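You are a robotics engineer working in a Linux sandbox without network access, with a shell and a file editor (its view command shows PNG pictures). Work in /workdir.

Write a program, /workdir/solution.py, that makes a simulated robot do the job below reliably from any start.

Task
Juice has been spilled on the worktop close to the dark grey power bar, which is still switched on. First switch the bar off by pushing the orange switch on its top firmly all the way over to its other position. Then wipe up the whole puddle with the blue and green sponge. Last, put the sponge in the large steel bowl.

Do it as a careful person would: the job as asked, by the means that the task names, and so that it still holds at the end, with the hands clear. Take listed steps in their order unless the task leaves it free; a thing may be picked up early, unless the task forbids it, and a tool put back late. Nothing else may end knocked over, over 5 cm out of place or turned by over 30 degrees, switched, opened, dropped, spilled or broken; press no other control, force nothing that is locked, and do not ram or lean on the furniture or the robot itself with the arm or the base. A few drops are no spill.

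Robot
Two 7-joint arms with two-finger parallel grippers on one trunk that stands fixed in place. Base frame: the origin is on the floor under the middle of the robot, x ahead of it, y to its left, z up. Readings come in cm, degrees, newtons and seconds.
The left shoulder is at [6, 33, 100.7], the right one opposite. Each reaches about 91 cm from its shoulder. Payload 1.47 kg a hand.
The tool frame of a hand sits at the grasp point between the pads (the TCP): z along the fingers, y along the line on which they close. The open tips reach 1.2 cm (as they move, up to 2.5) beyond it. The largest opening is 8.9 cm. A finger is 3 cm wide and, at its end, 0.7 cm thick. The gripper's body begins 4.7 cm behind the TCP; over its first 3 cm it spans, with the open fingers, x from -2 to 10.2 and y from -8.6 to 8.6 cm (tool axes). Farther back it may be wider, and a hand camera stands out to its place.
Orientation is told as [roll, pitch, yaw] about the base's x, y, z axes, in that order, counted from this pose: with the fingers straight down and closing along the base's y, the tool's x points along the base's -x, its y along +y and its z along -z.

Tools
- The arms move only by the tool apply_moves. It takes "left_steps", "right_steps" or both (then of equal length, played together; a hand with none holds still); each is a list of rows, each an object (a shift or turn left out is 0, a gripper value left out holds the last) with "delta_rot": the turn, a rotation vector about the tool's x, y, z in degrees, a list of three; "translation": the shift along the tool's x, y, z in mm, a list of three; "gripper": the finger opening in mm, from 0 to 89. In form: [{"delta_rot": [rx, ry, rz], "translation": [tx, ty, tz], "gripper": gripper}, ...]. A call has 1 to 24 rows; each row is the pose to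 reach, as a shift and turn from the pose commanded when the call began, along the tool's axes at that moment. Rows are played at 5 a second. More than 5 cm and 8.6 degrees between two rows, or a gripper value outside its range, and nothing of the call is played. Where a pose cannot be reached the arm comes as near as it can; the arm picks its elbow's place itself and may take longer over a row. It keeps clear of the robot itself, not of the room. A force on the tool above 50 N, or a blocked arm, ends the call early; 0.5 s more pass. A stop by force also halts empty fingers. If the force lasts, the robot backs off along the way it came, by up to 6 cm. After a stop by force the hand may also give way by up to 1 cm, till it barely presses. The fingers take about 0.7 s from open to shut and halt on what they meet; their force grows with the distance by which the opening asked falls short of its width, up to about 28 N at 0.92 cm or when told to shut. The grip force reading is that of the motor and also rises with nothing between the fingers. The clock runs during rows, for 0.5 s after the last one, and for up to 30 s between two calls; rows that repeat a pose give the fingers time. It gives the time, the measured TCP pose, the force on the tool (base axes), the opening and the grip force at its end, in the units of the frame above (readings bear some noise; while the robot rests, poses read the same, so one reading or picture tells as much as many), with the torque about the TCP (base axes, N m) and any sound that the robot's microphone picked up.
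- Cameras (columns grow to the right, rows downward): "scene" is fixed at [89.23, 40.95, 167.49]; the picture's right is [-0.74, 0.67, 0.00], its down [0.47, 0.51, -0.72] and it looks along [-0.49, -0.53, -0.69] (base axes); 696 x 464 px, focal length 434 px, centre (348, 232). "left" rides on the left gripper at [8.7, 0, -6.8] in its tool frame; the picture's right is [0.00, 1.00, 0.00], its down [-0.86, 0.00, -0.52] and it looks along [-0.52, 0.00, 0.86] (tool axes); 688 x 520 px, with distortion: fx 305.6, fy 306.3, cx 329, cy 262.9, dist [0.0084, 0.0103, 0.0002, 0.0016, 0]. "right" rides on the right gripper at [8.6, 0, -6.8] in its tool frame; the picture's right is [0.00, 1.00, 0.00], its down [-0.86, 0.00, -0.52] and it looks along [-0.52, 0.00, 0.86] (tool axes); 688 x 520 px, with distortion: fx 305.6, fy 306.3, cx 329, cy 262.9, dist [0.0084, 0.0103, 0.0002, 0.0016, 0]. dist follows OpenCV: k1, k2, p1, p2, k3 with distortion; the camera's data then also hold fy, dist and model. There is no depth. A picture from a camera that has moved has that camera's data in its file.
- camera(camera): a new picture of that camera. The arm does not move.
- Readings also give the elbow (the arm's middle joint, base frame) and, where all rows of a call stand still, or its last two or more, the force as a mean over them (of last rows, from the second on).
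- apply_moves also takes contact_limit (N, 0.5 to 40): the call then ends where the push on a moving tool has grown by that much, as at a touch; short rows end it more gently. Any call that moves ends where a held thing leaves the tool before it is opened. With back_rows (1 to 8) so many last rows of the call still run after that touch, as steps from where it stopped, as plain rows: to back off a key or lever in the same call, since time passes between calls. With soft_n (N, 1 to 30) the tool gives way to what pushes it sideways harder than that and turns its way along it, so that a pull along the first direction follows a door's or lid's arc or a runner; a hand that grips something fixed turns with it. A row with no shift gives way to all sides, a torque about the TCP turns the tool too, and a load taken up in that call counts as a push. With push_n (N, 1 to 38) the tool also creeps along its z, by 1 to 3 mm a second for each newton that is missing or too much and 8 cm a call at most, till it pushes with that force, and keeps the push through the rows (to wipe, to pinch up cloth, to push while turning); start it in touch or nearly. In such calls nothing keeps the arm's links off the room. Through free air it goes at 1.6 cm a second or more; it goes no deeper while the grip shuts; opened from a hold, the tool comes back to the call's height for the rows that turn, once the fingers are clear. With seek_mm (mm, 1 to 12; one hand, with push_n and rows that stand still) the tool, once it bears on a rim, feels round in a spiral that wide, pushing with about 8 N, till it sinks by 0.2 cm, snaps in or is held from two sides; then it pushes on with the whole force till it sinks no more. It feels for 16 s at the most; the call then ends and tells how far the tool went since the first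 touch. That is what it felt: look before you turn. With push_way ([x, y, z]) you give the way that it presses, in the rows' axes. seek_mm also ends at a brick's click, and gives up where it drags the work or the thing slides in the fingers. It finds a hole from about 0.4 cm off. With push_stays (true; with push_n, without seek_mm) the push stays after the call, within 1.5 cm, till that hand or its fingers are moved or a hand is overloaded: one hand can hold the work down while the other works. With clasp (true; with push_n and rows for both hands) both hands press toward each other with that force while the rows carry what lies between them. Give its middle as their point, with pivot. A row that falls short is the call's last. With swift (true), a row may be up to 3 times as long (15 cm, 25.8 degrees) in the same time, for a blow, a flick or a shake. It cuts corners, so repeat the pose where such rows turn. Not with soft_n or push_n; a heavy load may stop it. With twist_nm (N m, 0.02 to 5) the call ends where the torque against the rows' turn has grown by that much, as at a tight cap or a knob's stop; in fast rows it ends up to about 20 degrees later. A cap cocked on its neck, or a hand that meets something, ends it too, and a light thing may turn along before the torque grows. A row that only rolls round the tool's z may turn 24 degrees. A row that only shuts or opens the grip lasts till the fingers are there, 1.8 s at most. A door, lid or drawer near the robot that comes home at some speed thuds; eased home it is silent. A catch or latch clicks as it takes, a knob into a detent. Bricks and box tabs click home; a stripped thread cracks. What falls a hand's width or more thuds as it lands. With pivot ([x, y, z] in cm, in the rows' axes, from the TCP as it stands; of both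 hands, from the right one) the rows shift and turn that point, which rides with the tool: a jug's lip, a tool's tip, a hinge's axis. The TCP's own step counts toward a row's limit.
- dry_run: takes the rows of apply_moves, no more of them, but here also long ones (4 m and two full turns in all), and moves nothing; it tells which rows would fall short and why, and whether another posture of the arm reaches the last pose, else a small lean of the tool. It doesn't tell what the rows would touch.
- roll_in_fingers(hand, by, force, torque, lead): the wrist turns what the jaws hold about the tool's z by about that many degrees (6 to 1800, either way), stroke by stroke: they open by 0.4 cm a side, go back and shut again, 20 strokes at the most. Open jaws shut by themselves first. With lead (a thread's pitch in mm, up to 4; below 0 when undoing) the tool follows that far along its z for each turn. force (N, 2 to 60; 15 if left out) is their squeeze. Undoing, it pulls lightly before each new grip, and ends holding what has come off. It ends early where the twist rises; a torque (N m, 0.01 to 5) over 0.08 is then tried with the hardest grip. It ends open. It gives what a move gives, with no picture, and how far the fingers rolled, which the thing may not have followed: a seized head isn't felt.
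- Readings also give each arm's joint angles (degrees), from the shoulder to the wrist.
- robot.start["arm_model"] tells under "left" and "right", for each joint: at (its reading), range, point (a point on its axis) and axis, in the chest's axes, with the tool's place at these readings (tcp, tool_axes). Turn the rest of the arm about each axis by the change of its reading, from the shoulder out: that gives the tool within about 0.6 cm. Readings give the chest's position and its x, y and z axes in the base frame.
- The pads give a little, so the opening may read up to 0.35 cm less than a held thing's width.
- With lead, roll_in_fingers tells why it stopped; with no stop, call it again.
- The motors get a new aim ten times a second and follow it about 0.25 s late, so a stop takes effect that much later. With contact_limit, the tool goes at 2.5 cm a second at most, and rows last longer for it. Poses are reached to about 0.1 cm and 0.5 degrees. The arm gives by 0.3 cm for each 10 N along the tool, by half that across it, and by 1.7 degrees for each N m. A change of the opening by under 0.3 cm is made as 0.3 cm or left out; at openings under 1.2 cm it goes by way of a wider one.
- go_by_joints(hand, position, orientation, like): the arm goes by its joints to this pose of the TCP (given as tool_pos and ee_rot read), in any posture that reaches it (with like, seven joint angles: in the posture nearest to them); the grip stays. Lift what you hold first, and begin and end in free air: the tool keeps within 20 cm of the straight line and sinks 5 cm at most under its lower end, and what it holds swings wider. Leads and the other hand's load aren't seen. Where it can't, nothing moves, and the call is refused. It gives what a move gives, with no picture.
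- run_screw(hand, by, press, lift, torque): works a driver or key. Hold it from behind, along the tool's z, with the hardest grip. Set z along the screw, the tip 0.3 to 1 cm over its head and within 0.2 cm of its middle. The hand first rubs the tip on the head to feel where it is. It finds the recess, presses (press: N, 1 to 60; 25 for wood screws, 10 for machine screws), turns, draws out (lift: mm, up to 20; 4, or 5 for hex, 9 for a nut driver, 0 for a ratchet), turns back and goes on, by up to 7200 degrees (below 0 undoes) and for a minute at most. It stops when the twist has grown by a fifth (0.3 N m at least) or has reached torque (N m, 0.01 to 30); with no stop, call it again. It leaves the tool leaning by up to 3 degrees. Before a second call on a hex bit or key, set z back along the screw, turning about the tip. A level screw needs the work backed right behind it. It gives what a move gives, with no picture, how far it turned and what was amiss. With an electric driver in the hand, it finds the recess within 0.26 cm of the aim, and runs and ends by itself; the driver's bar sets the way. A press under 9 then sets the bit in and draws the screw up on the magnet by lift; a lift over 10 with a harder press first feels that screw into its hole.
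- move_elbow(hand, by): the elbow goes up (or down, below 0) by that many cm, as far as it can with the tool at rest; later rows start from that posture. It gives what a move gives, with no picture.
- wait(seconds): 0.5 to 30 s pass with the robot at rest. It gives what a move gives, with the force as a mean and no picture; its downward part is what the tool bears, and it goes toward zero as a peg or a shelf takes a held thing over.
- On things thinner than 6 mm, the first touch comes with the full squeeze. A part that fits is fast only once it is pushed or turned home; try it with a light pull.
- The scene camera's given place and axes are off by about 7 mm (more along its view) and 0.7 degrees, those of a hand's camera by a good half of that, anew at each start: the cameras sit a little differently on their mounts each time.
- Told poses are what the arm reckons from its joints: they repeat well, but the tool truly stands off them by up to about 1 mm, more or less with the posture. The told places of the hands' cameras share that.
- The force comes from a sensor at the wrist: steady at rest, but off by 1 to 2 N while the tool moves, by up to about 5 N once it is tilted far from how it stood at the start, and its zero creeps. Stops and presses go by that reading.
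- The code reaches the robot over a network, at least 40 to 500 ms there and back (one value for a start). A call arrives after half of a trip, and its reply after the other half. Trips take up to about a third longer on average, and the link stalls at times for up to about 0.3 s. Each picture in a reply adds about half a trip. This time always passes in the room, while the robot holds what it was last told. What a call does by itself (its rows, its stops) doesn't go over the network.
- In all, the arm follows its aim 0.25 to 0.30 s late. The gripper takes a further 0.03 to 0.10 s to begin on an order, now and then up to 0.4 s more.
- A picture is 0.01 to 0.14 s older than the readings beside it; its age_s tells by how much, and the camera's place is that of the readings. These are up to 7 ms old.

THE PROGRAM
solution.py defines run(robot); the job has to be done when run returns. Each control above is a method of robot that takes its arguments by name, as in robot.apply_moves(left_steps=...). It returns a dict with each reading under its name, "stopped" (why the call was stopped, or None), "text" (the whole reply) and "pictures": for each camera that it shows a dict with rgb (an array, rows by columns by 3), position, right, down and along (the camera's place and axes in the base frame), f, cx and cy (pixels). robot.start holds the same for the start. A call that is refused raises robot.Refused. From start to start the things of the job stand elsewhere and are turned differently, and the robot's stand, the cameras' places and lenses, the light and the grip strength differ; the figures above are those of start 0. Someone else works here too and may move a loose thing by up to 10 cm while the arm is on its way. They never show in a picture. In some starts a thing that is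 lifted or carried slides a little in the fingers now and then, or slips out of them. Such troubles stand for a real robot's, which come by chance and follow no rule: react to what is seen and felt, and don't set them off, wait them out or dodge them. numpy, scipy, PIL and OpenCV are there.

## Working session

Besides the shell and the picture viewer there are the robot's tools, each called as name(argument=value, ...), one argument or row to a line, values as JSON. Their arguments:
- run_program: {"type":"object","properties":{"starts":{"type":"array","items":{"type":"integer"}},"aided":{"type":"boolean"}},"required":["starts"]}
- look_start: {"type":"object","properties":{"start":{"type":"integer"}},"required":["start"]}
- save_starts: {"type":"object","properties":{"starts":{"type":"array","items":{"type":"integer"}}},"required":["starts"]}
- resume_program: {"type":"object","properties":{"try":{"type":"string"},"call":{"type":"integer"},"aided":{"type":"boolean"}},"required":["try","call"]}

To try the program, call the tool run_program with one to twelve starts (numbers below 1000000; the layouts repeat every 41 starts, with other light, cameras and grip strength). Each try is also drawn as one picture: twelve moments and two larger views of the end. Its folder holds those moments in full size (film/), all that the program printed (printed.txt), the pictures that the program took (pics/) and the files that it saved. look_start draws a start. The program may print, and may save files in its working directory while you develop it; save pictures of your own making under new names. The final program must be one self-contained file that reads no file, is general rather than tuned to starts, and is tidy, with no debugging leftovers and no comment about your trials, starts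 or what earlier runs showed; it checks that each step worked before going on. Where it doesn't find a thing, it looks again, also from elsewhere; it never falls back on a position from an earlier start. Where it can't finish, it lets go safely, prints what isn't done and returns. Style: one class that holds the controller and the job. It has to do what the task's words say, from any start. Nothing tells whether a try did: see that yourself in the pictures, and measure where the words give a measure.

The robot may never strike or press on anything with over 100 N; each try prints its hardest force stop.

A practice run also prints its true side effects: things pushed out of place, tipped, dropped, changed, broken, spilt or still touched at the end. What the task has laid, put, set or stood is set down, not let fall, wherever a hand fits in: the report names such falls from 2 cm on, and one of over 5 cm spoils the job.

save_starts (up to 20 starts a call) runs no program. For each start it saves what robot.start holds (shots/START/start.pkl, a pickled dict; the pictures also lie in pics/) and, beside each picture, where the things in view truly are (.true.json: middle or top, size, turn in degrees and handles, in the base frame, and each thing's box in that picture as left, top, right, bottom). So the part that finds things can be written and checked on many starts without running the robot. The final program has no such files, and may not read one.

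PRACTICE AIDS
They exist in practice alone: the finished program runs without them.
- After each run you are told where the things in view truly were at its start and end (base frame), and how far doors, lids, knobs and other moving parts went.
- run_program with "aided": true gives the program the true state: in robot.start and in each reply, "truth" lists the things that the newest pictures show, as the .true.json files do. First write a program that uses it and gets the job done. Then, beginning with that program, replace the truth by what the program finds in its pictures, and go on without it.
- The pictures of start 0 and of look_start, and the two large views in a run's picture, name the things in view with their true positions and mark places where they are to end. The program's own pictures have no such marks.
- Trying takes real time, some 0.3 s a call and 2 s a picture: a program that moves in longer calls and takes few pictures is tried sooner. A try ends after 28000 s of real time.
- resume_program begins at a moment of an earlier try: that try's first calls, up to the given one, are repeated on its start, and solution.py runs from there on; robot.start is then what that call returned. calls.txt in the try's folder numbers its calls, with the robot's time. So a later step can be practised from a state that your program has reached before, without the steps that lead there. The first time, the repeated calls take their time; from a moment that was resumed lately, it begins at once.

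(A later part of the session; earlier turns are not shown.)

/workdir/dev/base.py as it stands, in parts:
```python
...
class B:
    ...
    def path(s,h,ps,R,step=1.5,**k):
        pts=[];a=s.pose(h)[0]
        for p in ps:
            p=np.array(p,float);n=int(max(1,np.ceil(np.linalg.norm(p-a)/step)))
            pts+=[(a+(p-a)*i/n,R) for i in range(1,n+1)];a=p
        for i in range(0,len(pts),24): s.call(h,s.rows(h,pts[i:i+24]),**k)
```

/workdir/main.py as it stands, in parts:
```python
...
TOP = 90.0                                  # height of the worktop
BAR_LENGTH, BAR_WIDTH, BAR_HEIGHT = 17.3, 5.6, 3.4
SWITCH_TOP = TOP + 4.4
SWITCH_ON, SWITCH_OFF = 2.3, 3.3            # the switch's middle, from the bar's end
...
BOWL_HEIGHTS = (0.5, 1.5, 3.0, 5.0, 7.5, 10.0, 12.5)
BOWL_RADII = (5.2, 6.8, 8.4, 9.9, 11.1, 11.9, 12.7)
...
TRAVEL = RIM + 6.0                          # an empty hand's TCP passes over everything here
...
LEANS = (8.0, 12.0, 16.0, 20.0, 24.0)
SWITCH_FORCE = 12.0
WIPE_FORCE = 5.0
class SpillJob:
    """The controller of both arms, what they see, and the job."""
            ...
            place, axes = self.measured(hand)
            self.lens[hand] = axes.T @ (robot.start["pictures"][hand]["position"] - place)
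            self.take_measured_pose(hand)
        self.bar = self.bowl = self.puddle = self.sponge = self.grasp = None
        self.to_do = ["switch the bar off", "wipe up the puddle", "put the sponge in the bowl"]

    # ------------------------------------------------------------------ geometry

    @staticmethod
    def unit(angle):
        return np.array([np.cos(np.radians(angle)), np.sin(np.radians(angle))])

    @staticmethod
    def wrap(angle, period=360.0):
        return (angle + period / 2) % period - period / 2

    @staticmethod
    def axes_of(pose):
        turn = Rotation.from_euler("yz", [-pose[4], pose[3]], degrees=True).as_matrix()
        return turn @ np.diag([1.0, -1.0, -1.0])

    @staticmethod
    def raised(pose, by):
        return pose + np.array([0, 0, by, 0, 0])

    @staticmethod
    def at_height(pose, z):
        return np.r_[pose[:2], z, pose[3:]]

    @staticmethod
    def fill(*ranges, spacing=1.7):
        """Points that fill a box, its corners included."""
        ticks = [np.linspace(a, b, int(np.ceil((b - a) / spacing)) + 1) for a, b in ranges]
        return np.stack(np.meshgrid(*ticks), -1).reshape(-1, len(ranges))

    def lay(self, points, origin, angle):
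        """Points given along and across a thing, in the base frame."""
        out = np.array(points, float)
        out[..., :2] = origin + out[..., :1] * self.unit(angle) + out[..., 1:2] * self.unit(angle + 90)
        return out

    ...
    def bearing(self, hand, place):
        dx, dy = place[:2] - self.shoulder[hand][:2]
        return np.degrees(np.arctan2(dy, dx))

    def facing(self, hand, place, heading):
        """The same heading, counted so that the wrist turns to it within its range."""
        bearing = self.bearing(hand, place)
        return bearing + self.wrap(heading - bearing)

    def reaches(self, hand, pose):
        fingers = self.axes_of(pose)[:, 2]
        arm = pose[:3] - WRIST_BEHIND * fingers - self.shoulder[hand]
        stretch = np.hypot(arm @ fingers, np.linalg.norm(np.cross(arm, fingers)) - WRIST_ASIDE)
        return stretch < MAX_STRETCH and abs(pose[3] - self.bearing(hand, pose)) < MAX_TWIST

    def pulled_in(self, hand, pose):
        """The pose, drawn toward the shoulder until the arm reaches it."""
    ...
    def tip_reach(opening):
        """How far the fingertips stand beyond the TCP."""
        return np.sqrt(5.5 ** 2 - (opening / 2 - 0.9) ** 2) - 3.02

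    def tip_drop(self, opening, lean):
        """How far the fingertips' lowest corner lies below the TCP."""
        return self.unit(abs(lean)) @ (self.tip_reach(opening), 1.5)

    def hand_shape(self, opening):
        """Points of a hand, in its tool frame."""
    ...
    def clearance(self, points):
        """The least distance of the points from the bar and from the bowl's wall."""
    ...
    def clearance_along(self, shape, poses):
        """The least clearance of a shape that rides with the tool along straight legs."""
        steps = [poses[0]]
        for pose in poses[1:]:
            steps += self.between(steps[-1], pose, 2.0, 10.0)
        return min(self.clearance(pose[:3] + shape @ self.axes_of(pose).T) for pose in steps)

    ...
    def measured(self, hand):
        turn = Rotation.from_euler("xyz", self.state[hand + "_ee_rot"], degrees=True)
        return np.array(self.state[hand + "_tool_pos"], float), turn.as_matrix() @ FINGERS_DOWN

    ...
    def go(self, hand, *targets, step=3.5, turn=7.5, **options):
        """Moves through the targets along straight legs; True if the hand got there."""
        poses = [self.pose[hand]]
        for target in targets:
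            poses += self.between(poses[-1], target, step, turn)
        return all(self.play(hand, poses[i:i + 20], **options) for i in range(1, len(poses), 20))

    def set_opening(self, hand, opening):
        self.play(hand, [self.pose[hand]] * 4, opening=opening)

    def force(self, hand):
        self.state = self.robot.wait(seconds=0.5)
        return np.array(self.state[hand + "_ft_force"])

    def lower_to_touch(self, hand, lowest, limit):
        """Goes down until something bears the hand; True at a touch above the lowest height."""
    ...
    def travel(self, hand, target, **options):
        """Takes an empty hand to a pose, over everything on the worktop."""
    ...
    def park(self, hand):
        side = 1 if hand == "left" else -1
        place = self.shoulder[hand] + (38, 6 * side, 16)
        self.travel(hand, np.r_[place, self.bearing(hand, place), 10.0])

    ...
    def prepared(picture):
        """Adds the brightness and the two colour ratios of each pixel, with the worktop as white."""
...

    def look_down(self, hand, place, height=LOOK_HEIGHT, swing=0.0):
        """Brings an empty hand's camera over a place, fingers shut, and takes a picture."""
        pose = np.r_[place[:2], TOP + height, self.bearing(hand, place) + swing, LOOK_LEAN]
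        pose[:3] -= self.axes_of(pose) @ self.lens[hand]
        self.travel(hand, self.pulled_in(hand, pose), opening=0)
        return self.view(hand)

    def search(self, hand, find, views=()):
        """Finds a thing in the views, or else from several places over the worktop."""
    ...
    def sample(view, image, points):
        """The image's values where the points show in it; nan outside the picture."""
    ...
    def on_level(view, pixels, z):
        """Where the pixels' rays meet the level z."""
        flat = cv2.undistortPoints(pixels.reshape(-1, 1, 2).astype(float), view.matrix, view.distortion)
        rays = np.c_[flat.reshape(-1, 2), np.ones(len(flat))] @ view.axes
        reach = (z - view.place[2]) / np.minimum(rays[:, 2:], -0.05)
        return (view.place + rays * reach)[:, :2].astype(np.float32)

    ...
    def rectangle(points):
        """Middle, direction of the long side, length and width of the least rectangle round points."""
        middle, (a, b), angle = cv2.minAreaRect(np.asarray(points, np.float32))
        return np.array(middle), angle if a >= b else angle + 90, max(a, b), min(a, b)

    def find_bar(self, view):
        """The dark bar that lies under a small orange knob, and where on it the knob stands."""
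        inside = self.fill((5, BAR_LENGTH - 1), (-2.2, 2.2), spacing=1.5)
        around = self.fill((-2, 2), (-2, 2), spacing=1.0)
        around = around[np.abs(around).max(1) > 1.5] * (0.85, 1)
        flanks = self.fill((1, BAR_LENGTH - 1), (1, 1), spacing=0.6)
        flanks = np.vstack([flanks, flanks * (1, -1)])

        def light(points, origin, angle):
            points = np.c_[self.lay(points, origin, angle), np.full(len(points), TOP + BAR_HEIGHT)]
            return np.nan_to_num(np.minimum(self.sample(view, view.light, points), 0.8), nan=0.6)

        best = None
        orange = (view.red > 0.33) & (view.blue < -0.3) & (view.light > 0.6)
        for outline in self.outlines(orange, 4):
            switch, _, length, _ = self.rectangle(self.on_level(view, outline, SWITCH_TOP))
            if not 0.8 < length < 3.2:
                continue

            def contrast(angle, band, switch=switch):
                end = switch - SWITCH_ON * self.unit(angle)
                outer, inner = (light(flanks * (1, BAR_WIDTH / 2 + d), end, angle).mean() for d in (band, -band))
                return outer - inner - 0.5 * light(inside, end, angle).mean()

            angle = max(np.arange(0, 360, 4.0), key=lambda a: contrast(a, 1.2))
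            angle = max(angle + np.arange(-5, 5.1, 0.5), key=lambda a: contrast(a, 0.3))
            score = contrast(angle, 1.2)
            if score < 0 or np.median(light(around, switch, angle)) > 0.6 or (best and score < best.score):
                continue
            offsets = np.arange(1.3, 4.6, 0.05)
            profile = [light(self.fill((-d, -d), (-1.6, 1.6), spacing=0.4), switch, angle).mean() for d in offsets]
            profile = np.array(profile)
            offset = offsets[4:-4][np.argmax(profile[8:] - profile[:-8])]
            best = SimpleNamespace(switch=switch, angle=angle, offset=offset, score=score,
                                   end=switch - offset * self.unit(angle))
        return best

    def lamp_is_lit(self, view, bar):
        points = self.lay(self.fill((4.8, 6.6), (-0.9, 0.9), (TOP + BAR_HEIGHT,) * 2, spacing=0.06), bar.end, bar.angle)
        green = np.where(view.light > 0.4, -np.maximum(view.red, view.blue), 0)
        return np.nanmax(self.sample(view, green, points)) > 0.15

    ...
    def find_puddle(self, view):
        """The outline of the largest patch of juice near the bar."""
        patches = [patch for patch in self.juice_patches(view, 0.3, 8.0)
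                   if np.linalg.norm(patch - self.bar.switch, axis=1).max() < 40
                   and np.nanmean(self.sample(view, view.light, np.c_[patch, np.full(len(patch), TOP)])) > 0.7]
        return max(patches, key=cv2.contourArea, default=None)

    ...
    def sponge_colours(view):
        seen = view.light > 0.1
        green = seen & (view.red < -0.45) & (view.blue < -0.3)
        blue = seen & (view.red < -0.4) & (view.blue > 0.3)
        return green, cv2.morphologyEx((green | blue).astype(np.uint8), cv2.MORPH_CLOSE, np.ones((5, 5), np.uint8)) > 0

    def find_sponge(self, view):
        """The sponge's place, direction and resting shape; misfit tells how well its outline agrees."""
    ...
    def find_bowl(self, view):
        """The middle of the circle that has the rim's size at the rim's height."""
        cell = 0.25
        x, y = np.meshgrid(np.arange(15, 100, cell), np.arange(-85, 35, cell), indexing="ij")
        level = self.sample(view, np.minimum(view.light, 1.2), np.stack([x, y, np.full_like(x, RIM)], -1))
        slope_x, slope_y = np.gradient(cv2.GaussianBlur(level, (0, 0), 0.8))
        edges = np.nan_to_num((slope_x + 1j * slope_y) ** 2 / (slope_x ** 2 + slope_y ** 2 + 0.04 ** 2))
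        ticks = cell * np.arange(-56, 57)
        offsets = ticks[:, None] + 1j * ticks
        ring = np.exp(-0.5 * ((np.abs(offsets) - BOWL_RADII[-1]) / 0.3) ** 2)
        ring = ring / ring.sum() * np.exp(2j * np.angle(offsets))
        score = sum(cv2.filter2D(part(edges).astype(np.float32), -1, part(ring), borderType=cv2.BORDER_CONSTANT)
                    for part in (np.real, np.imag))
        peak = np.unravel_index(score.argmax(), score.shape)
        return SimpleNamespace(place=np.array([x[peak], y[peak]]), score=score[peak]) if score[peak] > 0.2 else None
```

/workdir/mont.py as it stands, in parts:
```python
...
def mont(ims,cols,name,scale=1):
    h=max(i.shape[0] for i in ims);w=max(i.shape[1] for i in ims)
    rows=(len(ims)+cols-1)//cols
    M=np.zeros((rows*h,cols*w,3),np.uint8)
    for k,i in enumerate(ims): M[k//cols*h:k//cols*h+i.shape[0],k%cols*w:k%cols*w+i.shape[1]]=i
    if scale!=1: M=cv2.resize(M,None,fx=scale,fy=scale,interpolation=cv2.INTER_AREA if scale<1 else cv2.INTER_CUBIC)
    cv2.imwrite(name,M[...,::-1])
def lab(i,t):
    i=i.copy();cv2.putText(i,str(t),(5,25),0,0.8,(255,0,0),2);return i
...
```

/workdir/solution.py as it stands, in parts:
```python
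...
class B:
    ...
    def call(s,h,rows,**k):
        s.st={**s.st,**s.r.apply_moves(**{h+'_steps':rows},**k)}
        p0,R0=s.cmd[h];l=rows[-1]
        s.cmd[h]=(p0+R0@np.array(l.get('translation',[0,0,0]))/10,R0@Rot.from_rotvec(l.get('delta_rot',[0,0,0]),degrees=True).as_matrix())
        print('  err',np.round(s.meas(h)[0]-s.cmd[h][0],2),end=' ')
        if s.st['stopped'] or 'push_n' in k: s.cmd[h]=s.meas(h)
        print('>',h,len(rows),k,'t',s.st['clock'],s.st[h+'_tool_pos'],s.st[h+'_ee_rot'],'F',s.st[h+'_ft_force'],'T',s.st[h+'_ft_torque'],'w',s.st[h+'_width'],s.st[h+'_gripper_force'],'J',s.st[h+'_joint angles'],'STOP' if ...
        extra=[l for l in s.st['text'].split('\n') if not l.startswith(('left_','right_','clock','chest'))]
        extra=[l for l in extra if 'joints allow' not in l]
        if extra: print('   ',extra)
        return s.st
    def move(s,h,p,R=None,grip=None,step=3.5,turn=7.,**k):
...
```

```bash
cd /workdir; python3 - <<'E'
s=open('main.py').read()
a=s.index("    def find_bar(self, view):");b=s.index("    def lamp_is_lit")
s=s[:a]+'''    def find_bar(self, view):
        """The dark bar that bears a small orange knob, and how far from its end the knob stands."""
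        def light(points, origin, angle, z=TOP + BAR_HEIGHT):
            points = np.c_[self.lay(points, origin, angle), np.full(len(points), z)]
            return np.nan_to_num(np.minimum(self.sample(view, view.light, points), 0.8), nan=0.6)

        def contrast(switch, angle, band):
            flanks = self.fill((-1, BAR_LENGTH - 4), (-1, 1), spacing=0.5)
            flanks = flanks[np.abs(flanks[:, 1]) == 1]
            outer, inner = (flanks * (1, BAR_WIDTH / 2 + d) for d in (band, -band))
            beside = np.maximum(light(outer, switch, angle), light(outer, switch, angle, TOP))
            return beside.mean() - light(inner, switch, angle).mean()

        best = None
        orange = (view.red > 0.33) & (view.blue < -0.3) & (view.light > 0.6)
        for outline in self.outlines(orange, 4):
            switch, _, length, _ = self.rectangle(self.on_level(view, outline, SWITCH_TOP))
            if not 0.9 < length < 3.2 or np.median(light(self.fill((-2, 2), (-2, 2), spacing=0.5), switch, 0)) > 0.6:
                continue
            angle = max(np.arange(0, 360, 4.0), key=lambda a: contrast(switch, a, 1.4))
            score = contrast(switch, angle, 1.4)
            if score > (best.score if best else 0.15):
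                best = SimpleNamespace(switch=switch, angle=angle, score=score)
        if best:
            best.angle = max(best.angle + np.arange(-6, 6.1, 0.5), key=lambda a: contrast(best.switch, a, 0.25))
            offsets = np.arange(1.3, 4.6, 0.05)
            profile = np.array([light(self.fill((-d, -d), (-1.6, 1.6), spacing=0.4), best.switch, best.angle).mean()
                                for d in offsets])
            best.offset = offsets[4:-4][np.argmax(profile[8:] - profile[:-8])]
            best.end = best.switch - best.offset * self.unit(best.angle)
        return best

'''+s[b:]
s=s.replace("""slope_x, slope_y = np.gradient(cv2.GaussianBlur(level, (0, 0), 0.8))
        edges = np.nan_to_num((slope_x + 1j * slope_y) ** 2 / (slope_x ** 2 + slope_y ** 2 + 0.04 ** 2))""","""slope_x, slope_y = np.nan_to_num(np.gradient(cv2.GaussianBlur(level, (0, 0), 0.8)))
        edges = (slope_x + 1j * slope_y) ** 2 / (slope_x ** 2 + slope_y ** 2 + 0.04 ** 2)""")
s=s.replace("if score[peak] > 0.2 else None","if score[peak] > 0.33 else None")
s+='''
    def update_bowl(self, view):
        """Takes the bowl's place from a view by the hand, or else by the scene camera; True if seen."""
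        found = self.find_bowl(view) or self.find_bowl(self.view("scene"))
        if found:
            self.bowl = found.place
        return found is not None

    # ------------------------------------------------------------------ the switch

    def inspect_bar(self, place):
        """Sees the bar from straight above its switch; notes whether its lamp is lit."""
        for swing in (0.0, -35.0, 35.0):
            view = self.look_down("left", place, swing=swing)
            bar = self.find_bar(view)
            if bar is None:
                continue
            place = bar.switch
            if np.linalg.norm(place - view.place[:2]) < 5:
                bar.lit = self.lamp_is_lit(view, bar)
                return bar
        return None

    def push_switch(self, depth):
        """Feels the bar's top with shut fingers, then slides the knob on against its stop."""
        along = self.unit(self.bar.angle)
        heading = self.facing("left", self.bar.switch, self.bar.angle + 90)
        if abs(heading - self.bearing("left", self.bar.switch)) > 90:
            heading = self.facing("left", self.bar.switch, heading + 180)

        def tips_at(distance, z, lean):
            back = (self.tip_reach(0) * self.unit(lean)[1] - 0.04 * lean) * self.unit(heading)
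            return np.r_[self.bar.switch + distance * along - back, z + self.tip_drop(0, lean), heading, lean]

        top = TOP + BAR_HEIGHT
        lean = next((a for a in (0.0, 5.0, 10.0, 15.0) if self.reaches("left", tips_at(4.5, top + 3, a))), 20.0)
        self.travel("left", tips_at(4.5, top + 1.5, lean), opening=0)
        if not self.lower_to_touch("left", tips_at(4.5, top - 1.0, lean)[2], 3.0):
            return
        top = self.pose["left"][2] - self.tip_drop(0, lean)
        self.go("left", tips_at(4.5, top + 2.2, lean), tips_at(-2.5, top + 2.2, lean), step=2.0)
        self.go("left", tips_at(-2.5, top + depth, lean), step=0.4, contact_limit=5.0)
        self.go("left", tips_at(1.0, top + depth, lean), step=0.2, contact_limit=SWITCH_FORCE)
        clear = self.pose["left"] - np.r_[0.8 * along, 0, 0, 0]
        self.go("left", clear, self.raised(clear, 3.0), step=1.0)

    def switch_off(self):
        views = [self.prepared(self.robot.start["pictures"][name]) for name in ("left", "scene", "right")]
        found = max(filter(None, map(self.find_bar, views)), key=lambda bar: bar.score, default=None)
        self.bar = self.inspect_bar(found.switch) if found else None
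        if self.bar is None:
            found = self.search("left", self.find_bar)
            self.bar = self.inspect_bar(found.switch) if found else None
        if self.bar is None:
            raise RuntimeError("the power bar's switch was not found")
        first = self.bar.switch
        for depth in (0.25, 0.15, 0.3):
            self.push_switch(depth)
            self.bar = self.inspect_bar(self.bar.switch) or self.bar
            moved = (self.bar.switch - first) @ self.unit(self.bar.angle)
            if moved > 0.75 * (SWITCH_OFF - SWITCH_ON) and not self.bar.lit:
                return
        raise RuntimeError("the switch did not go over")

    # ------------------------------------------------------------------ taking the sponge

    def sponge_body(self, sponge, base=TOP):
        length, width, height = sponge.shape
        points = self.fill((-length / 2, length / 2), (-width / 2, width / 2), (base, base + height))
        return self.lay(points, sponge.place, sponge.angle)

    def is_in_bowl(self, sponge):
        return self.bowl is not None and np.linalg.norm(sponge.place - self.bowl) < BOWL_RADII[2]

    def locate_sponge(self, guess=None):
        """Sees the sponge, and the bowl with it, from straight above."""
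        if guess is None:
            found = self.search("right", self.find_sponge, map(self.view, ("scene", "right", "left")))
            if found is None:
                raise RuntimeError("the sponge was not found")
            guess = found.place
        for _ in range(3):
            view = self.look_down("right", guess)
            self.sponge = self.find_sponge(view)
            if self.sponge is None:
                found = self.search("right", self.find_sponge, map(self.view, ("scene", "left")))
                guess = found.place if found else guess
                continue
            guess = self.sponge.place
            if np.linalg.norm(guess - view.place[:2]) < (12 if self.sponge.misfit < 1.0 else 4):
                break
        if self.sponge is None:
            raise RuntimeError("the sponge was not found")
        self.update_bowl(view)
        return view

    def plan_grasp(self, sponge, margin):
        """A clear grasp across the sponge, leaning enough for the arm to reach all of the puddle."""
        _, width, height = sponge.shape
        base = TOP + BOWL_HEIGHTS[0] * self.is_in_bowl(sponge)
        squeeze = 0.68 * width
        needed = self.wipe_path() if "wipe up the puddle" in self.to_do else []
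        plans = []
        for lean in LEANS:
            z = base + height - 2.5 + self.tip_drop(squeeze, lean)
            if not all(self.reaches("right", np.r_[p, z + 4, self.wipe_heading(), lean]) for p in needed):
                continue
            for flip, spare in itertools.product((0, 180), (2.35, 1.6)):
                heading = self.facing("right", sponge.place, sponge.angle + flip)
                ahead = 1.3 * self.unit(lean)[1]
                pose = np.r_[sponge.place - ahead * self.unit(heading), z, heading, lean]
                if self.reaches("right", pose) and self.reaches("right", self.raised(pose, 7)):
                    room = self.clearance_along(self.hand_shape(width + spare), [pose, self.raised(pose, 10)])
                    twist = abs(heading - self.bearing("right", pose))
                    if room >= margin:
                        plans.append(SimpleNamespace(
                            pose=pose, opening=width + spare, squeeze=squeeze, ahead=ahead, room=room,
                            merit=min(room, 2.5) + 1.2 * spare - twist / 120 - lean / 60))
        return max(plans, key=lambda plan: plan.merit, default=None)

    def plan_slide(self, view):
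        """The least slide of the sponge over free worktop that makes room for a grasp."""
        sponge = self.sponge
        free = (view.light > 0.42) & (view.blue < 0.12) | self.sponge_colours(view)[1]
        fingers = self.hand_shape(2.0)
        cramped = min(self.clearance(self.sponge_body(sponge)), 0.6) - 0.1
        moves = itertools.product((2.5, 4.0, 6.0, 8.0, 11.0), np.arange(0, 360, 22.5), (0, -25, 25, -50, 50))
        for distance, direction, turn in sorted(moves, key=lambda move: move[0] + 0.06 * abs(move[2])):
            shift = distance * self.unit(direction)
            stages = [SimpleNamespace(place=sponge.place + part * shift, angle=sponge.angle + part * turn,
                                      shape=sponge.shape) for part in (0.15, 0.3, 0.6, 1.0)]
            bodies = [self.sponge_body(stage) for stage in stages]
            if self.clearance(np.vstack(bodies)) < cramped or self.clearance(bodies[-1]) < 1.0:
                continue
            footprint = bodies[-1][bodies[-1][:, 2] == TOP]
            if np.nan_to_num(self.sample(view, free, footprint)).mean() < 0.85:
                continue
            if self.plan_grasp(stages[-1], 1.8) is None:
                continue
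            for lean, swing in itertools.product((0.0, 10.0, 20.0, 30.0), (0, 45, -45, 90, -90)):
                heading = self.bearing("right", sponge.place) + swing
                z = TOP + sponge.shape[2] + self.tip_drop(2.0, lean)
                back = self.tip_reach(2.0) * self.unit(lean)[1]
                start, end = (np.r_[place - back * self.unit(angle), z, angle, lean]
                              for place, angle in ((sponge.place, heading), (sponge.place + shift, heading + turn)))
                legs = [self.raised(start, 7), start, end, self.raised(end, 7)]
                if all(self.reaches("right", leg) for leg in legs) and self.clearance_along(fingers, legs) > 1.0:
                    return start, end
        return None

    def approach(self, pose, opening):
        """Hovers over the sponge and looks once more; True if nothing was moved meanwhile."""
        self.travel("right", self.pulled_in("right", self.at_height(pose, TRAVEL)), opening=opening)
        bowl = self.bowl
        view = self.view("right")
        self.update_bowl(view)
        if bowl is not None and np.linalg.norm(self.bowl - bowl) > 3:
            return False
        return self.go("right", self.raised(pose, 7), self.raised(pose, 4.5)) and self.sponge_stayed(1.2)

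    def sponge_stayed(self, tolerance):
        seen = self.find_sponge(self.view("right"))
        return seen is not None and np.linalg.norm(seen.place - self.sponge.place) < tolerance + seen.misfit / 2

    def slide_sponge(self, start, end):
        """Presses lightly on the sponge's top and draws it along."""
        if self.approach(start, 2.0):
            self.go("right", self.raised(start, 1.2), step=1.5)
            if self.lower_to_touch("right", start[2] - 1.0, 3.0):
                z = self.pose["right"][2] - 0.3
                self.go("right", self.at_height(start, z), self.at_height(end, z), step=0.6, turn=3.0)
        self.go("right", self.raised(self.pose["right"], 3), step=1.0)

    def pick_up(self, guess=None):
        """Takes the sponge and lifts it a little; slides it first where the fingers have no room."""
        for attempt in range(10):
            view = self.locate_sponge(guess)
            guess = self.sponge.place
            plan = self.plan_grasp(self.sponge, 1.0)
            if plan is None:
                slide = self.plan_slide(view)
                if slide:
                    self.slide_sponge(*slide)
                    guess = slide[1][:2]
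                    continue
                plan = self.plan_grasp(self.sponge, 0.2)
            if plan is None:
                raise RuntimeError("there is no room to take the sponge")
            if self.approach(plan.pose, plan.opening) and self.close_on_sponge(plan):
                return
        raise RuntimeError("the sponge could not be taken")

    def close_on_sponge(self, plan):
        if not self.go("right", plan.pose, step=0.5, contact_limit=5.0):
            return False
        if not self.sponge_stayed(1.5):
            return False
        empty = self.state["right_gripper_force"]
        self.set_opening("right", plan.squeeze)
        plan.force = self.state["right_gripper_force"]
        if plan.force > empty + 2.0:
            plan.body = (self.sponge_body(self.sponge) - plan.pose[:3]) @ self.axes_of(plan.pose)
            plan.shape = np.vstack([self.hand_shape(plan.squeeze), plan.body])
            plan.height = plan.pose[2] - BOWL_HEIGHTS[0] * self.is_in_bowl(self.sponge)
            plan.seat = self.sponge_colours(self.view("right"))[1]
            self.grasp = plan
            self.go("right", self.raised(plan.pose, 2.5), step=0.7)
            if self.is_held():
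                return True
        self.let_go(plan.opening)
        return False

    def is_held(self):
        """True while the fingers still bear on the sponge."""
        if self.grasp and self.state["right_gripper_force"] < 0.3 * self.grasp.force:
            self.grasp = None
        return self.grasp is not None

    def seating(self, view):
        """How well the sponge's outline in the hand's view agrees with that at the grasp, 0 to 1."""
        now = self.sponge_colours(view)[1]
        return (now & self.grasp.seat).sum() / max((now | self.grasp.seat).sum(), 1)

    def let_go(self, opening):
        """Opens the fingers and draws the hand straight up."""
        self.grasp = None
        self.set_opening("right", opening)
        here = self.pose["right"]
        self.go("right", self.raised(here, 3.5), step=1.0)
        self.go("right", self.pulled_in("right", self.at_height(here, TRAVEL)), step=2.5)

    def set_down(self, height):
        """Lowers the held sponge until it is borne, and lets go; height is the TCP's then."""
        grasp = self.grasp
        if self.pose["right"][2] > height + 2.0:
            self.go("right", self.at_height(self.pose["right"], height + 2.0), step=0.6, contact_limit=6.0)
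        if self.is_held():
            self.lower_to_touch("right", height - 0.5, 2.5)
        self.let_go(min(grasp.opening, grasp.squeeze / 0.68 + 1.4))

    def carry(self, target):
        """Takes the held sponge to a pose, no higher than needed; True if it is still held there."""
        here = self.pose["right"]
        for lift in (2.5, 6.0, 10.0, 15.0):
            z = max(self.grasp.height + lift, target[2])
            legs = [self.pulled_in("right", self.at_height(pose, z)) for pose in (here, target)]
            if self.clearance_along(self.grasp.shape, legs) > 1.5:
                break
        self.go("right", *legs, target, step=2.5, turn=6.0)
        return self.is_held()

    # ------------------------------------------------------------------ wiping

    def survey_puddle(self):
        found = self.search("left", self.find_puddle, map(self.view, ("left", "scene", "right")))
        if found is None:
            raise RuntimeError("the puddle was not found")
        outlines = [found]
        for swing in (0.0, -40.0):
            outlines.append(self.find_puddle(self.look_down("left", found.mean(0), swing=swing)))
        outlines = [outline for outline in outlines[1:] if outline is not None] or outlines[:1]
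        self.puddle = np.vstack(outlines)

    def wipe_heading(self):
        return self.bearing("right", self.puddle.mean(0))

    def wipe_path(self, wet=None):
        """Places for the sponge's middle: strokes to and fro that overlap and overrun the wet points."""
        middle, angle, length, width = self.rectangle(self.puddle if wet is None else wet)
        if self.unit(angle) @ self.unit(self.wipe_heading()) < 0:
            angle += 180
        side = max(width / 2 - 1.0, 0.6)
        lanes = np.linspace(-side, side, int(np.ceil(side / 1.1)) + 1)
        ends = (-length / 2 - 1.0, length / 2 + 0.5)
        return self.lay([(end, lane) for i, lane in enumerate(lanes) for end in ends[::1 if i % 2 == 0 else -1]],
                        middle, angle)

    def wiping_poses(self, wet):
        """The poses for the strokes, each drawn in as far as reach and room demand."""
        heading, poses = self.wipe_heading(), []
        back = self.grasp.ahead * self.unit(heading)
        for place in self.wipe_path(wet):
            for part in np.linspace(0, 1, 11):
                spot = place + part * (self.puddle.mean(0) - place)
                pose = np.r_[spot - back, self.grasp.height, heading, self.grasp.pose[4]]
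                if self.reaches("right", pose) and self.clearance_along(self.grasp.shape, [pose]) > 0.8:
                    break
            poses.append(pose)
        return poses

    def rub(self, poses):
        """Presses the sponge on the worktop and draws it through the poses and back."""
        if not self.carry(self.raised(poses[0], 2.5)):
            return
        free = self.force("right")[2]
        lowest = TOP + self.tip_drop(self.grasp.squeeze, poses[0][4]) - 0.1
        self.lower_to_touch("right", lowest, 3.0)
        for sweep in (poses[1:], poses[-2::-1]):
            for _ in range(3):
                missing = WIPE_FORCE - (self.force("right")[2] - free)
                z = max(self.pose["right"][2] - np.clip(0.09 * missing, -0.3, 0.3), lowest)
                if abs(missing) < 1.0 or not self.is_held():
                    break
                self.go("right", self.at_height(self.pose["right"], z))
            z = self.pose["right"][2]
            if not self.is_held() or not self.go("right", *[self.at_height(p, z) for p in sweep], step=1.2):
                break
        self.go("right", self.raised(self.pose["right"], 3.0), step=1.0)

    def wipe(self):
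        """Wipes until no juice shows; False if the sponge has to be taken anew first."""
        wet = self.puddle
        for _ in range(4):
            self.rub(self.wiping_poses(wet))
            if not self.is_held():
                return False
            heading = self.wipe_heading()
            aside = np.r_[self.puddle.mean(0) - 12.5 * self.unit(heading - 10), self.grasp.height + 9, heading,
                          self.grasp.pose[4]]
            if not self.carry(aside):
                return False
            view = self.view("right")
            left = [points for points in map(self.juice_left, (view, self.view("left"))) if points is not None]
            if not left:
                return True
            wet = np.vstack(left)
        raise RuntimeError("some juice does not come off")

    # ------------------------------------------------------------------ the bowl

    def bowl_pose(self):
        """The pose that holds the sponge on the bowl's floor with the hand clearest of its wall."""
        hand, lean = self.hand_shape(self.grasp.opening), self.grasp.pose[4]
        z = self.grasp.height + BOWL_HEIGHTS[0]
        poses = []
        for swing, shift in itertools.product((0, -30, 30), (0.0, -0.6, 0.6)):
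            heading = self.bearing("right", self.bowl) + swing
            poses.append(np.r_[self.bowl + (shift - self.grasp.ahead) * self.unit(heading), z, heading, lean])
        return max(poses, key=lambda pose: (self.reaches("right", self.raised(pose, 15)),
                                            min(self.clearance_along(hand, [pose]), 1.8)))

    def stow(self):
        """Sets the held sponge down in the bowl; True if it was let go there."""
        if not self.update_bowl(self.view("right")) and not self.update_bowl(self.view("left")):
            raise RuntimeError("the bowl was not found")
        for _ in range(5):
            pose = self.bowl_pose()
            if not self.carry(self.raised(pose, 15)):
                return False
            if self.update_bowl(self.view("right")) and np.linalg.norm(self.bowl_pose()[:2] - pose[:2]) < 2.5:
                break
        else:
            raise RuntimeError("the bowl could not be seen from above")
        pose = self.bowl_pose()
        self.go("right", self.raised(pose, 13.5), step=1.5)
        if not self.is_held():
            return False
        self.set_down(pose[2])
        return True

    # ------------------------------------------------------------------ the job

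    def work(self):
        self.switch_off()
        self.to_do.remove("switch the bar off")
        self.survey_puddle()
        self.park("left")
        for _ in range(8):
            self.pick_up()
            if "wipe up the puddle" in self.to_do:
                if not self.wipe():
                    continue
                self.to_do.remove("wipe up the puddle")
            if self.stow():
                self.locate_sponge(self.bowl)
                if self.is_in_bowl(self.sponge):
                    self.to_do.remove("put the sponge in the bowl")
                    return
        raise RuntimeError("the sponge keeps slipping away")

    def run(self):
        try:
            self.work()
        except (RuntimeError, self.robot.Refused) as trouble:
            print("Stopped:", trouble)
        try:
            if self.grasp:
                self.set_down(self.grasp.height)
            for hand in ("left", "right"):
                self.park(hand)
        except self.robot.Refused as trouble:
            print("The hands could not be drawn back:", trouble)
        print("Not done: " + "; ".join(self.to_do) if self.to_do else "The job is done.")


def run(robot):
    SpillJob(robot).run()
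'''
open('main.py','w').write(s)
E
cat > dev/trace.py <<'E'


# ---- development tracing (not part of the final program)
def _fmt(v):
    if isinstance(v, SimpleNamespace):
        return '{' + ' '.join(f'{k}={_fmt(x)}' for k, x in vars(v).items() if np.size(x) < 8) + '}' if not hasattr(v, 'light') else 'view'
    if isinstance(v, np.ndarray):
        return str(np.round(v.astype(float), 1).tolist()).replace(' ', '') if v.size < 8 else f'arr{v.shape}'
    if isinstance(v, (float, np.floating)):
        return f'{v:.2f}'
    if isinstance(v, (tuple, list)):
        return '(' + ','.join(_fmt(x) for x in v[:4]) + ')'
    return str(v)[:30]
_LOG = open('trace.txt', 'w', buffering=1)
def _wrap(name, quiet=False):
    f = getattr(SpillJob, name)
    def g(self, *a, **k):
        if not quiet: print('#', name, *map(_fmt, a), file=_LOG)
        r = f(self, *a, **k)
        if name == 'play':
            h = a[0]; s = self.state
            extra = [l[:160] for l in s['text'].split('\n') if not l.startswith(('left_', 'right_', 'clock', 'chest')) and 'joints allow' not in l]
            print(f"  t{s['clock']} {h[0]} n{len(a[1])} {k} to{_fmt(a[1][-1])} at{s[h+'_tool_pos']} F{s[h+'_ft_force']} w{s[h+'_width']}/{s[h+'_gripper_force']} E{np.round(s[h+'_elbow']).tolist()}", *extra, file=_LOG)
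        elif name == 'view':
            print('  pic', a[0], ('seat %.2f' % self.seating(r)) if self.grasp and a[0] == 'right' else '', file=_LOG)
        elif name == 'plan_grasp' and a[1] > 1.5: pass
        elif quiet or r is not None: print('  =', name, _fmt(r), file=_LOG)
        return r
    setattr(SpillJob, name, g)
for _n in 'play view force find_bar find_sponge find_bowl find_puddle juice_left lamp_is_lit plan_grasp plan_slide'.split(): _wrap(_n, True)
for _n in 'push_switch pick_up slide_sponge close_on_sponge rub stow set_down let_go survey_puddle'.split(): _wrap(_n)
E
cat main.py dev/trace.py > solution.py; python3 dev/t1.py | awk -F'|' '{print $1, substr($2,1,15), substr($3,1,15), substr($4,1,15)}' | paste - -
```

```text
 0   b0.5 270 0.43   b-              b1.1 274 0.28 	 1   b0.8 270 0.45   b1.0 270 0.32   b1.8 286 0.33 
 2   b0.1 270 0.43   b0.7 260 0.30   b1.4 278 0.25 	 3   b0.5 267 0.33   b-              b2.0 272 0.37 
 4   b0.3 264 0.46   b-              b1.1 284 0.37 	 5   b0.3 265 0.43   b-              b1.4 274 0.28 
 6   b0.2 262 0.44   b-              b1.1 272 0.31 	 7   b1.0 269 0.41   b0.6 340 0.28   b0.8 278 0.29 
 8   b1.4 269 0.44   b-              b0.5 272 0.29 	 9   b0.4 270 0.45   b-              b0.6 272 0.27 
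10   b0.4 269 0.42   b-              b0.6 274 0.32 	11   b0.5 264 0.42   b-              b0.9 286 0.33 
12   b0.2 270 0.43   b1.4 266 0.33   b0.9 272 0.39 	13   b0.3 264 0.39   b72.6 298 0.33  b0.4 274 0.28 
14   b1.0 270 0.42   b0.4 262 0.32   b-            	15   b0.6 270 0.46   b-              b-            
16   b0.5 270 0.41   b-              b0.2 271 0.33 	17   b1.0 146 0.31   b0.6 252 0.28   b2.6 274 0.35 
18   b0.3 270 0.47   b-              b1.3 272 0.42 	19   b0.5 262 0.46   b0.8 262 0.31   b0.6 272 0.23 
21   b0.3 269 0.45   b-              b-            	22   b0.4 270 0.41   b-              b1.1 274 0.26 
23   b0.7 269 0.36   b-              b0.6 272 0.43 	24   b0.6 270 0.42   b-              b1.2 285 0.26 
25   b0.5 270 0.41   b-              b1.5 271 0.36 	26   b0.2 264 0.40   b-              b-            
27   b0.6 265 0.39   b0.6 266 0.34   b0.7 271 0.30 	28   b0.5 262 0.43   b0.1 266 0.29   b0.9 271 0.37 
29   b1.0 270 0.43   b-              b2.3 272 0.35 	30   b0.6 264 0.43   b-              b2.1 276 0.31 
1.1102230246251565e-16   	
```

run_program(
  starts=[0],
)

```text
start 0: the program ran to its end; ended at 50 s after 21 calls; force stops 0; side effects: sponge was laid on the spill, not wiped over it; picture: runs/007_start0/film.png
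truly, at the start (base frame, cm): power bar switch middle [65.3, 20.3, 93.9], slid to 1.0 (shut 0.0, open 1.0); sponge middle [61.2, -11.0, 91.6]; steel mixing bowl middle [49.1, -35.7, 96.2], turned 100.0 degrees; cards drawer middle [53.5, 37.7, 97.5], slid to 0.0 (shut 0.0, open 10.0); memory card middle [56.7, 36.1, 96.1], turned 85.0 degrees; headers drawer middle [53.5, 37.7, 92.0], slid to 0.0 (shut 0.0, open 10.0); system master stick middle [62.6, 28.8, 90.4], turned 102.0 degrees; parts chest middle [53.0, 46.0, 95.6], turned 90.0 degrees; black wide plug middle [69.3, 14.0, 91.2], turned 90.0 degrees
truly, at the end (base frame, cm): power bar switch middle [65.3, 20.3, 93.9], slid to 1.0 (shut 0.0, open 1.0); sponge middle [61.2, -11.0, 91.6]; steel mixing bowl middle [49.1, -35.7, 96.2], turned 100.0 degrees; cards drawer middle [53.5, 37.7, 97.5], slid to 0.0 (shut 0.0, open 10.0); boards drawer middle [53.5, 46.0, 97.5], slid to 0.0 (shut 0.0, open 10.0); parts chest middle [53.0, 46.0, 95.6], turned 90.0 degrees; memory card middle [56.7, 39.3, 96.1], turned 89.0 degrees; memory card middle [56.7, 36.1, 96.1], turned 85.0 degrees; headers drawer middle [53.5, 37.7, 92.0], slid to 0.0 (shut 0.0, open 10.0); heat sinks drawer middle [53.5, 46.0, 92.0], slid to 0.0 (shut 0.0, open 10.0); sticks drawer middle [53.5, 54.3, 92.0], slid to 0.0 (shut 0.0, open 10.0); system master stick middle [62.6, 28.8, 90.4], turned 102.0 degrees; small monitor middle [70.7, -51.6, 95.0], turned 93.0 degrees; monitor stand middle [70.1, -52.2, 93.4], turned 93.0 degrees; write button middle [79.1, 32.0, 91.9], slid to -0.0 (shut 0.0, open 0.1); black wide plug middle [69.3, 14.0, 91.2], turned 90.0 degrees
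truly, parts that move: power bar switch slides from 0 (shut) to 10 (open) mm: 10 at the start, 10 to 10 on the way, 10 at the end; cards drawer slides from 0 (shut) to 100 (open) mm: 0 at the start, 0 to 0 on the way, 0 at the end; headers drawer slides from 0 (shut) to 100 (open) mm: 0 at the start, 0 to 0 on the way, 0 at the end; write button slides from 0 (shut) to 1 (open) mm: -0 at the start, -0 to -0 on the way, -0 at the end; boards drawer slides from 0 (shut) to 100 (open) mm: 0 at the start, 0 to 0 on the way, 0 at the end; heat sinks drawer slides from 0 (shut) to 100 (open) mm: 0 at the start, 0 to 0 on the way, 0 at the end; back charger bay spring slides from 0 (shut) to 2 (open) mm: -0 at the start, -0 to -0 on the way, -0 at the end; sticks drawer slides from 0 (shut) to 100 (open) mm: 0 at the start, 0 to 0 on the way, 0 at the end
Stopped: the switch did not go over
Not done: switch the bar off; wipe up the puddle; put the sponge in the bowl
```

```bash
cd /workdir; cut -c1-260 runs/007_start0/trace.txt | head -30
```

```text
  = find_bar {switch=[65.1,19.9] angle=270.50 score=0.43 offset=2.05 end=[65.1,21.9]}
  = find_bar {switch=[64.4,19.8] angle=274.50 score=0.28 offset=2.85 end=[64.1,22.6]}
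  = find_bar None
  t4.9 l n20 {'opening': 0} to[56.5,20.2,110.3,-34.4,17.4] at[56.55, 20.2, 110.37] F[0.2, 0.2, 0.2] w0.0/23.3 E[9.0, 33.0, 130.0]
  t6.1 l n3 {'opening': 0} to[59.5,21.2,108.6,-12.5,20.0] at[59.58, 21.17, 108.65] F[0.1, 0.2, -0.1] w0.0/22.4 E[10.0, 32.0, 130.0]
  pic left 
  = find_bar {switch=[65.4,20.6] angle=162.00 score=0.31 offset=3.55 end=[68.8,19.5]}
  = lamp_is_lit False
# push_switch 0.25
  t10.2 l n16 {'opening': 0} to[61.2,22.0,97.3,72.0,0.0] at[61.17, 22.05, 97.3] F[-0.1, 0.1, 0.5] w0.0/22.8 E[19.0, 30.0, 127.0]
  = force [0.1,0.1,-0.1]
  t13.8 l n9 {'contact_limit': 3.0} to[61.2,22.0,94.8,72.0,0.0] at[61.18, 22.02, 94.76] F[-0.2, 0.1, -0.1] w0.0/22.7 E[20.0, 29.0, 127.0]
  t17.7 l n16 {'opening': 0} to[59.8,21.9,108.6,-11.8,20.0] at[59.79, 21.91, 108.65] F[-0.1, 0.2, 0.2] w0.0/22.8 E[10.0, 32.0, 130.0]
  pic left 
  = find_bar {switch=[65.4,20.6] angle=162.50 score=0.32 offset=3.50 end=[68.8,19.6]}
  = lamp_is_lit False
# push_switch 0.15
  t21.8 l n16 {'opening': 0} to[61.1,22.0,97.3,72.5,0.0] at[61.18, 21.98, 97.38] F[-0.3, -0.1, 0.4] w0.0/22.8 E[19.0, 30.0, 127.0]
  = force [-0.2,0.0,0.0]
  t25.4 l n9 {'contact_limit': 3.0} to[61.1,22.0,94.8,72.5,0.0] at[61.21, 21.96, 94.76] F[-0.2, -0.1, 0.0] w0.0/23.1 E[20.0, 30.0, 127.0]
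  t29.2 l n16 {'opening': 0} to[59.8,21.8,108.6,-11.8,20.0] at[59.82, 21.86, 108.65] F[0.0, 0.4, -0.1] w0.0/22.3 E[10.0, 32.0, 130.0]
  pic left 
  = find_bar {switch=[65.4,20.6] angle=162.50 score=0.32 offset=3.25 end=[68.5,19.7]}
  = lamp_is_lit False
# push_switch 0.30
  t33.3 l n16 {'opening': 0} to[61.1,22.0,97.3,72.5,0.0] at[61.2, 21.99, 97.27] F[-0.1, -0.2, 0.2] w0.0/23.1 E[20.0, 30.0, 127.0]
  = force [-0.1,-0.1,0.0]
  t36.8 l n9 {'contact_limit': 3.0} to[61.1,22.0,94.8,72.5,0.0] at[61.18, 21.99, 94.76] F[0.1, -0.1, 0.1] w0.0/22.9 E[20.0, 29.0, 127.0]
  t40.6 l n16 {'opening': 0} to[59.8,21.9,108.6,-11.8,20.0] at[59.81, 21.83, 108.67] F[0.0, 0.2, -0.2] w0.0/22.9 E[10.0, 32.0, 130.0]
  pic left 
```

```bash
cd /workdir; cat > dev/pics.py <<'E'
import sys,glob,json,re;sys.path.insert(0,'/workdir');sys.path.insert(0,'/workdir/dev')
from mont import *
def load(f):
    p=json.load(open(f[:-4]+'.json'));p={k:(np.array(v) if isinstance(v,list) else v) for k,v in p.items()}
    p['rgb']=cv2.imread(f)[...,::-1].copy();return p
def rundir(n): return glob.glob(f'/workdir/runs/{int(n):03d}_*')[0]
if __name__=='__main__':
    # run cols scale [calls]
    fs=[f for f in sorted(glob.glob(rundir(sys.argv[1])+'/pics/*.png')) if '/000_' not in f]
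    if len(sys.argv)>4:
        a=sys.argv[4]
        if ':' in a: fs=fs[slice(*[int(x) if x else None for x in a.split(':')])]
        else: fs=[f for f in fs if int(f.split('/')[-1][:3]) in map(int,a.split(','))]
    mont([lab(load(f)['rgb'],f.split('/')[-1][:-4]) for f in fs],int(sys.argv[2]),'/workdir/view/a.png',float(sys.argv[3]))
E
python3 dev/pics.py 7 1 1 0:1
```

```text
(no output)
```

View /workdir/view/a.png

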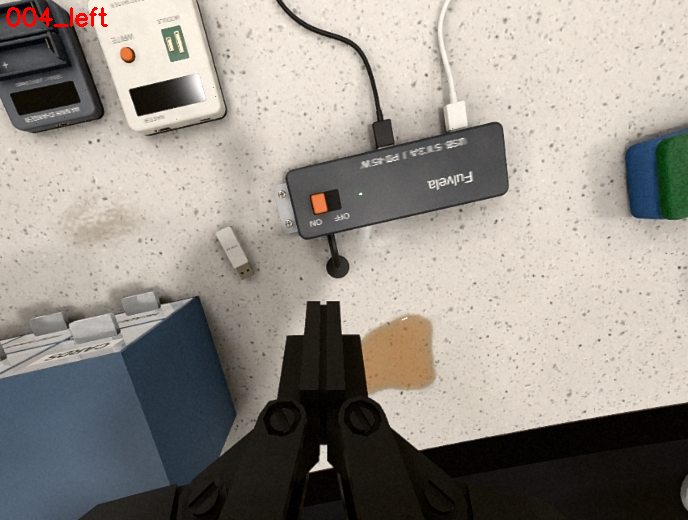

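```bash
cd /workdir; python3 - <<'E'
s=open('main.py').read()
s=s.replace('''        def light(points, origin, angle, z=TOP + BAR_HEIGHT):
            points = np.c_[self.lay(points, origin, angle), np.full(len(points), z)]
            return np.nan_to_num(np.minimum(self.sample(view, view.light, points), 0.8), nan=0.6)
''','''        pale = np.where(view.hidden, 0.5, np.clip((view.light - 0.45) / 0.3, 0, 1))

        def light(points, origin, angle, z=TOP + BAR_HEIGHT):
            points = np.c_[self.lay(points, origin, angle), np.full(len(points), z)]
            return np.nan_to_num(self.sample(view, pale, points), nan=0.5)
''')
s=s.replace("switch, 0)) > 0.6:","switch, 0)) > 0.55:")
s=s.replace("(best.score if best else 0.15)","(best.score if best else 0.4)")
a=s.index("    @staticmethod\n    def prepared");b=s.index("    def look_down")
s=s[:a]+'''    def view(self, camera, picture=None):
        """A picture as brightness and two colour ratios, with the worktop as white."""
        picture = picture or self.robot.camera(camera=camera)["pictures"][camera]
        rgb = cv2.GaussianBlur(picture["rgb"].astype(np.float32), (0, 0), 0.7) + 4
        total = rgb.sum(-1)
        rgb /= np.median(rgb[total >= np.percentile(total, 70)], axis=0)
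        matrix = np.array([[picture["f"], 0, picture["cx"]],
                           [0, picture.get("fy", picture["f"]), picture["cy"]], [0, 0, 1.0]])
        view = SimpleNamespace(
            place=np.array(picture["position"]), matrix=matrix,
            axes=np.array([picture["right"], picture["down"], picture["along"]]),
            distortion=np.array(picture.get("dist", np.zeros(5)), float), light=rgb.max(-1),
            red=np.log(rgb[..., 0] / rgb[..., 1]), blue=np.log(rgb[..., 2] / rgb[..., 1]))
        near_fingers = np.zeros(total.shape, np.uint8)
        if camera != "scene":
            place, axes = self.measured(camera)
            fingers = self.hand_shape(self.state[camera + "_width"])
            for pixel in self.pixels(view, place + fingers[np.abs(fingers[:, 0]) < 2] @ axes.T):
                cv2.circle(near_fingers, pixel.astype(int).tolist(), 45, 1, -1)
        view.hidden = (near_fingers > 0) & (view.light < 0.3)
        return view

'''+s[b:]
a=s.index("    @staticmethod\n    def sample");b=s.index("    @staticmethod\n    def on_level")
s=s[:a]+'''    @staticmethod
    def pixels(view, points):
        local = (points - view.place) @ view.axes.T
        x, y = np.moveaxis(local[..., :2] / np.maximum(local[..., 2:], 1e-3), -1, 0)
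        k1, k2, p1, p2, k3 = view.distortion
        square = np.minimum(x * x + y * y, 4.0)
        gain = 1 + square * (k1 + square * (k2 + square * k3))
        bent = np.stack([x * gain + 2 * p1 * x * y + p2 * (square + 2 * x * x),
                         y * gain + 2 * p2 * x * y + p1 * (square + 2 * y * y)], -1)
        return np.clip(bent * np.diag(view.matrix)[:2] + view.matrix[:2, 2], -999, 9999).astype(np.float32)

    def sample(self, view, image, points):
        """The image's values where the points show in it; nan outside the picture."""
        where = self.pixels(view, points).reshape(len(points), -1, 2)
        values = cv2.remap(image.astype(np.float32), where, None, cv2.INTER_LINEAR, borderValue=np.nan)
        return values.reshape(points.shape[:-1])

'''+s[b:]
s=s.replace('self.prepared(self.robot.start["pictures"][name])','self.view(name, self.robot.start["pictures"][name])')
s=s.replace("if np.linalg.norm(place - view.place[:2]) < 5:","if bar.score > 0.6 and np.linalg.norm(place - view.place[:2]) < 5:")
open('main.py','w').write(s)
s=open('dev/t1.py').read().replace("j.prepared(r.start","j.view(c,r.start");open('dev/t1.py','w').write(s)
s=open('dev/trace.py').read().replace("h = a[0]; s","h = a[0]; s").replace("if name == 'play':","if name == 'play':");open('dev/trace.py','w').write(s)
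E
cat main.py dev/trace.py > solution.py; python3 dev/t1.py | awk -F'|' '{print $1, substr($2,1,15), substr($3,1,15), substr($4,1,15)}' | paste - -
```

```text
 0   b0.5 271 0.91   b-              b1.1 270 0.78 	 1   b0.8 270 0.80   b1.0 270 0.48   b1.8 271 0.74 
 2   b0.1 271 0.91   b0.7 270 0.56   b1.4 271 0.66 	 3   b0.5 270 0.59   b-              b2.0 275 0.65 
 4   b0.3 271 0.92   b-              b1.1 274 0.74 	 5   b0.3 272 0.89   b-              b1.4 270 0.76 
 6   b0.2 269 0.90   b-              b1.1 271 0.86 	 7   b1.0 270 0.88   b0.6 271 0.66   b0.8 270 0.74 
 8   b1.4 269 0.92   b-              b0.5 272 0.82 	 9   b0.4 270 0.91   b-              b0.6 271 0.76 
10   b0.4 270 0.89   b-              b0.6 271 0.77 	11   b0.5 272 0.80   b-              b0.9 272 0.69 
12   b0.2 270 0.90   b1.4 272 0.56   b0.9 271 0.84 	13   b0.3 271 0.75   b0.4 272 0.59   b0.4 274 0.68 
14   b1.0 270 0.87   b0.4 272 0.78   b-            	15   b0.6 270 0.92   b-              b-            
16   b0.5 270 0.91   b-              b0.2 272 0.90 	17   b1.0 146 0.54   b0.6 272 0.65   b2.6 274 0.83 
18   b0.3 271 0.75   b-              b1.3 272 0.85 	19   b0.5 270 0.91   b0.8 272 0.49   b0.6 272 0.66 
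21   b0.3 270 0.82   b-              b-            	22   b0.4 271 0.88   b-              b1.1 271 0.70 
23   b0.7 270 0.84   b-              b0.6 272 0.88 	24   b0.6 270 0.65   b-              b1.2 274 0.63 
25   b0.5 270 0.88   b-              b1.5 271 0.81 	26   b0.2 270 0.89   b-              b-            
27   b0.6 272 0.75   b0.6 274 0.81   b0.7 272 0.75 	28   b0.5 270 0.87   b0.1 271 0.45   b0.9 270 0.85 
29   b1.0 270 0.80   b-              b2.3 272 0.82 	30   b0.6 271 0.90   b-              b2.1 272 0.73 
1.1102230246251565e-16   	
```

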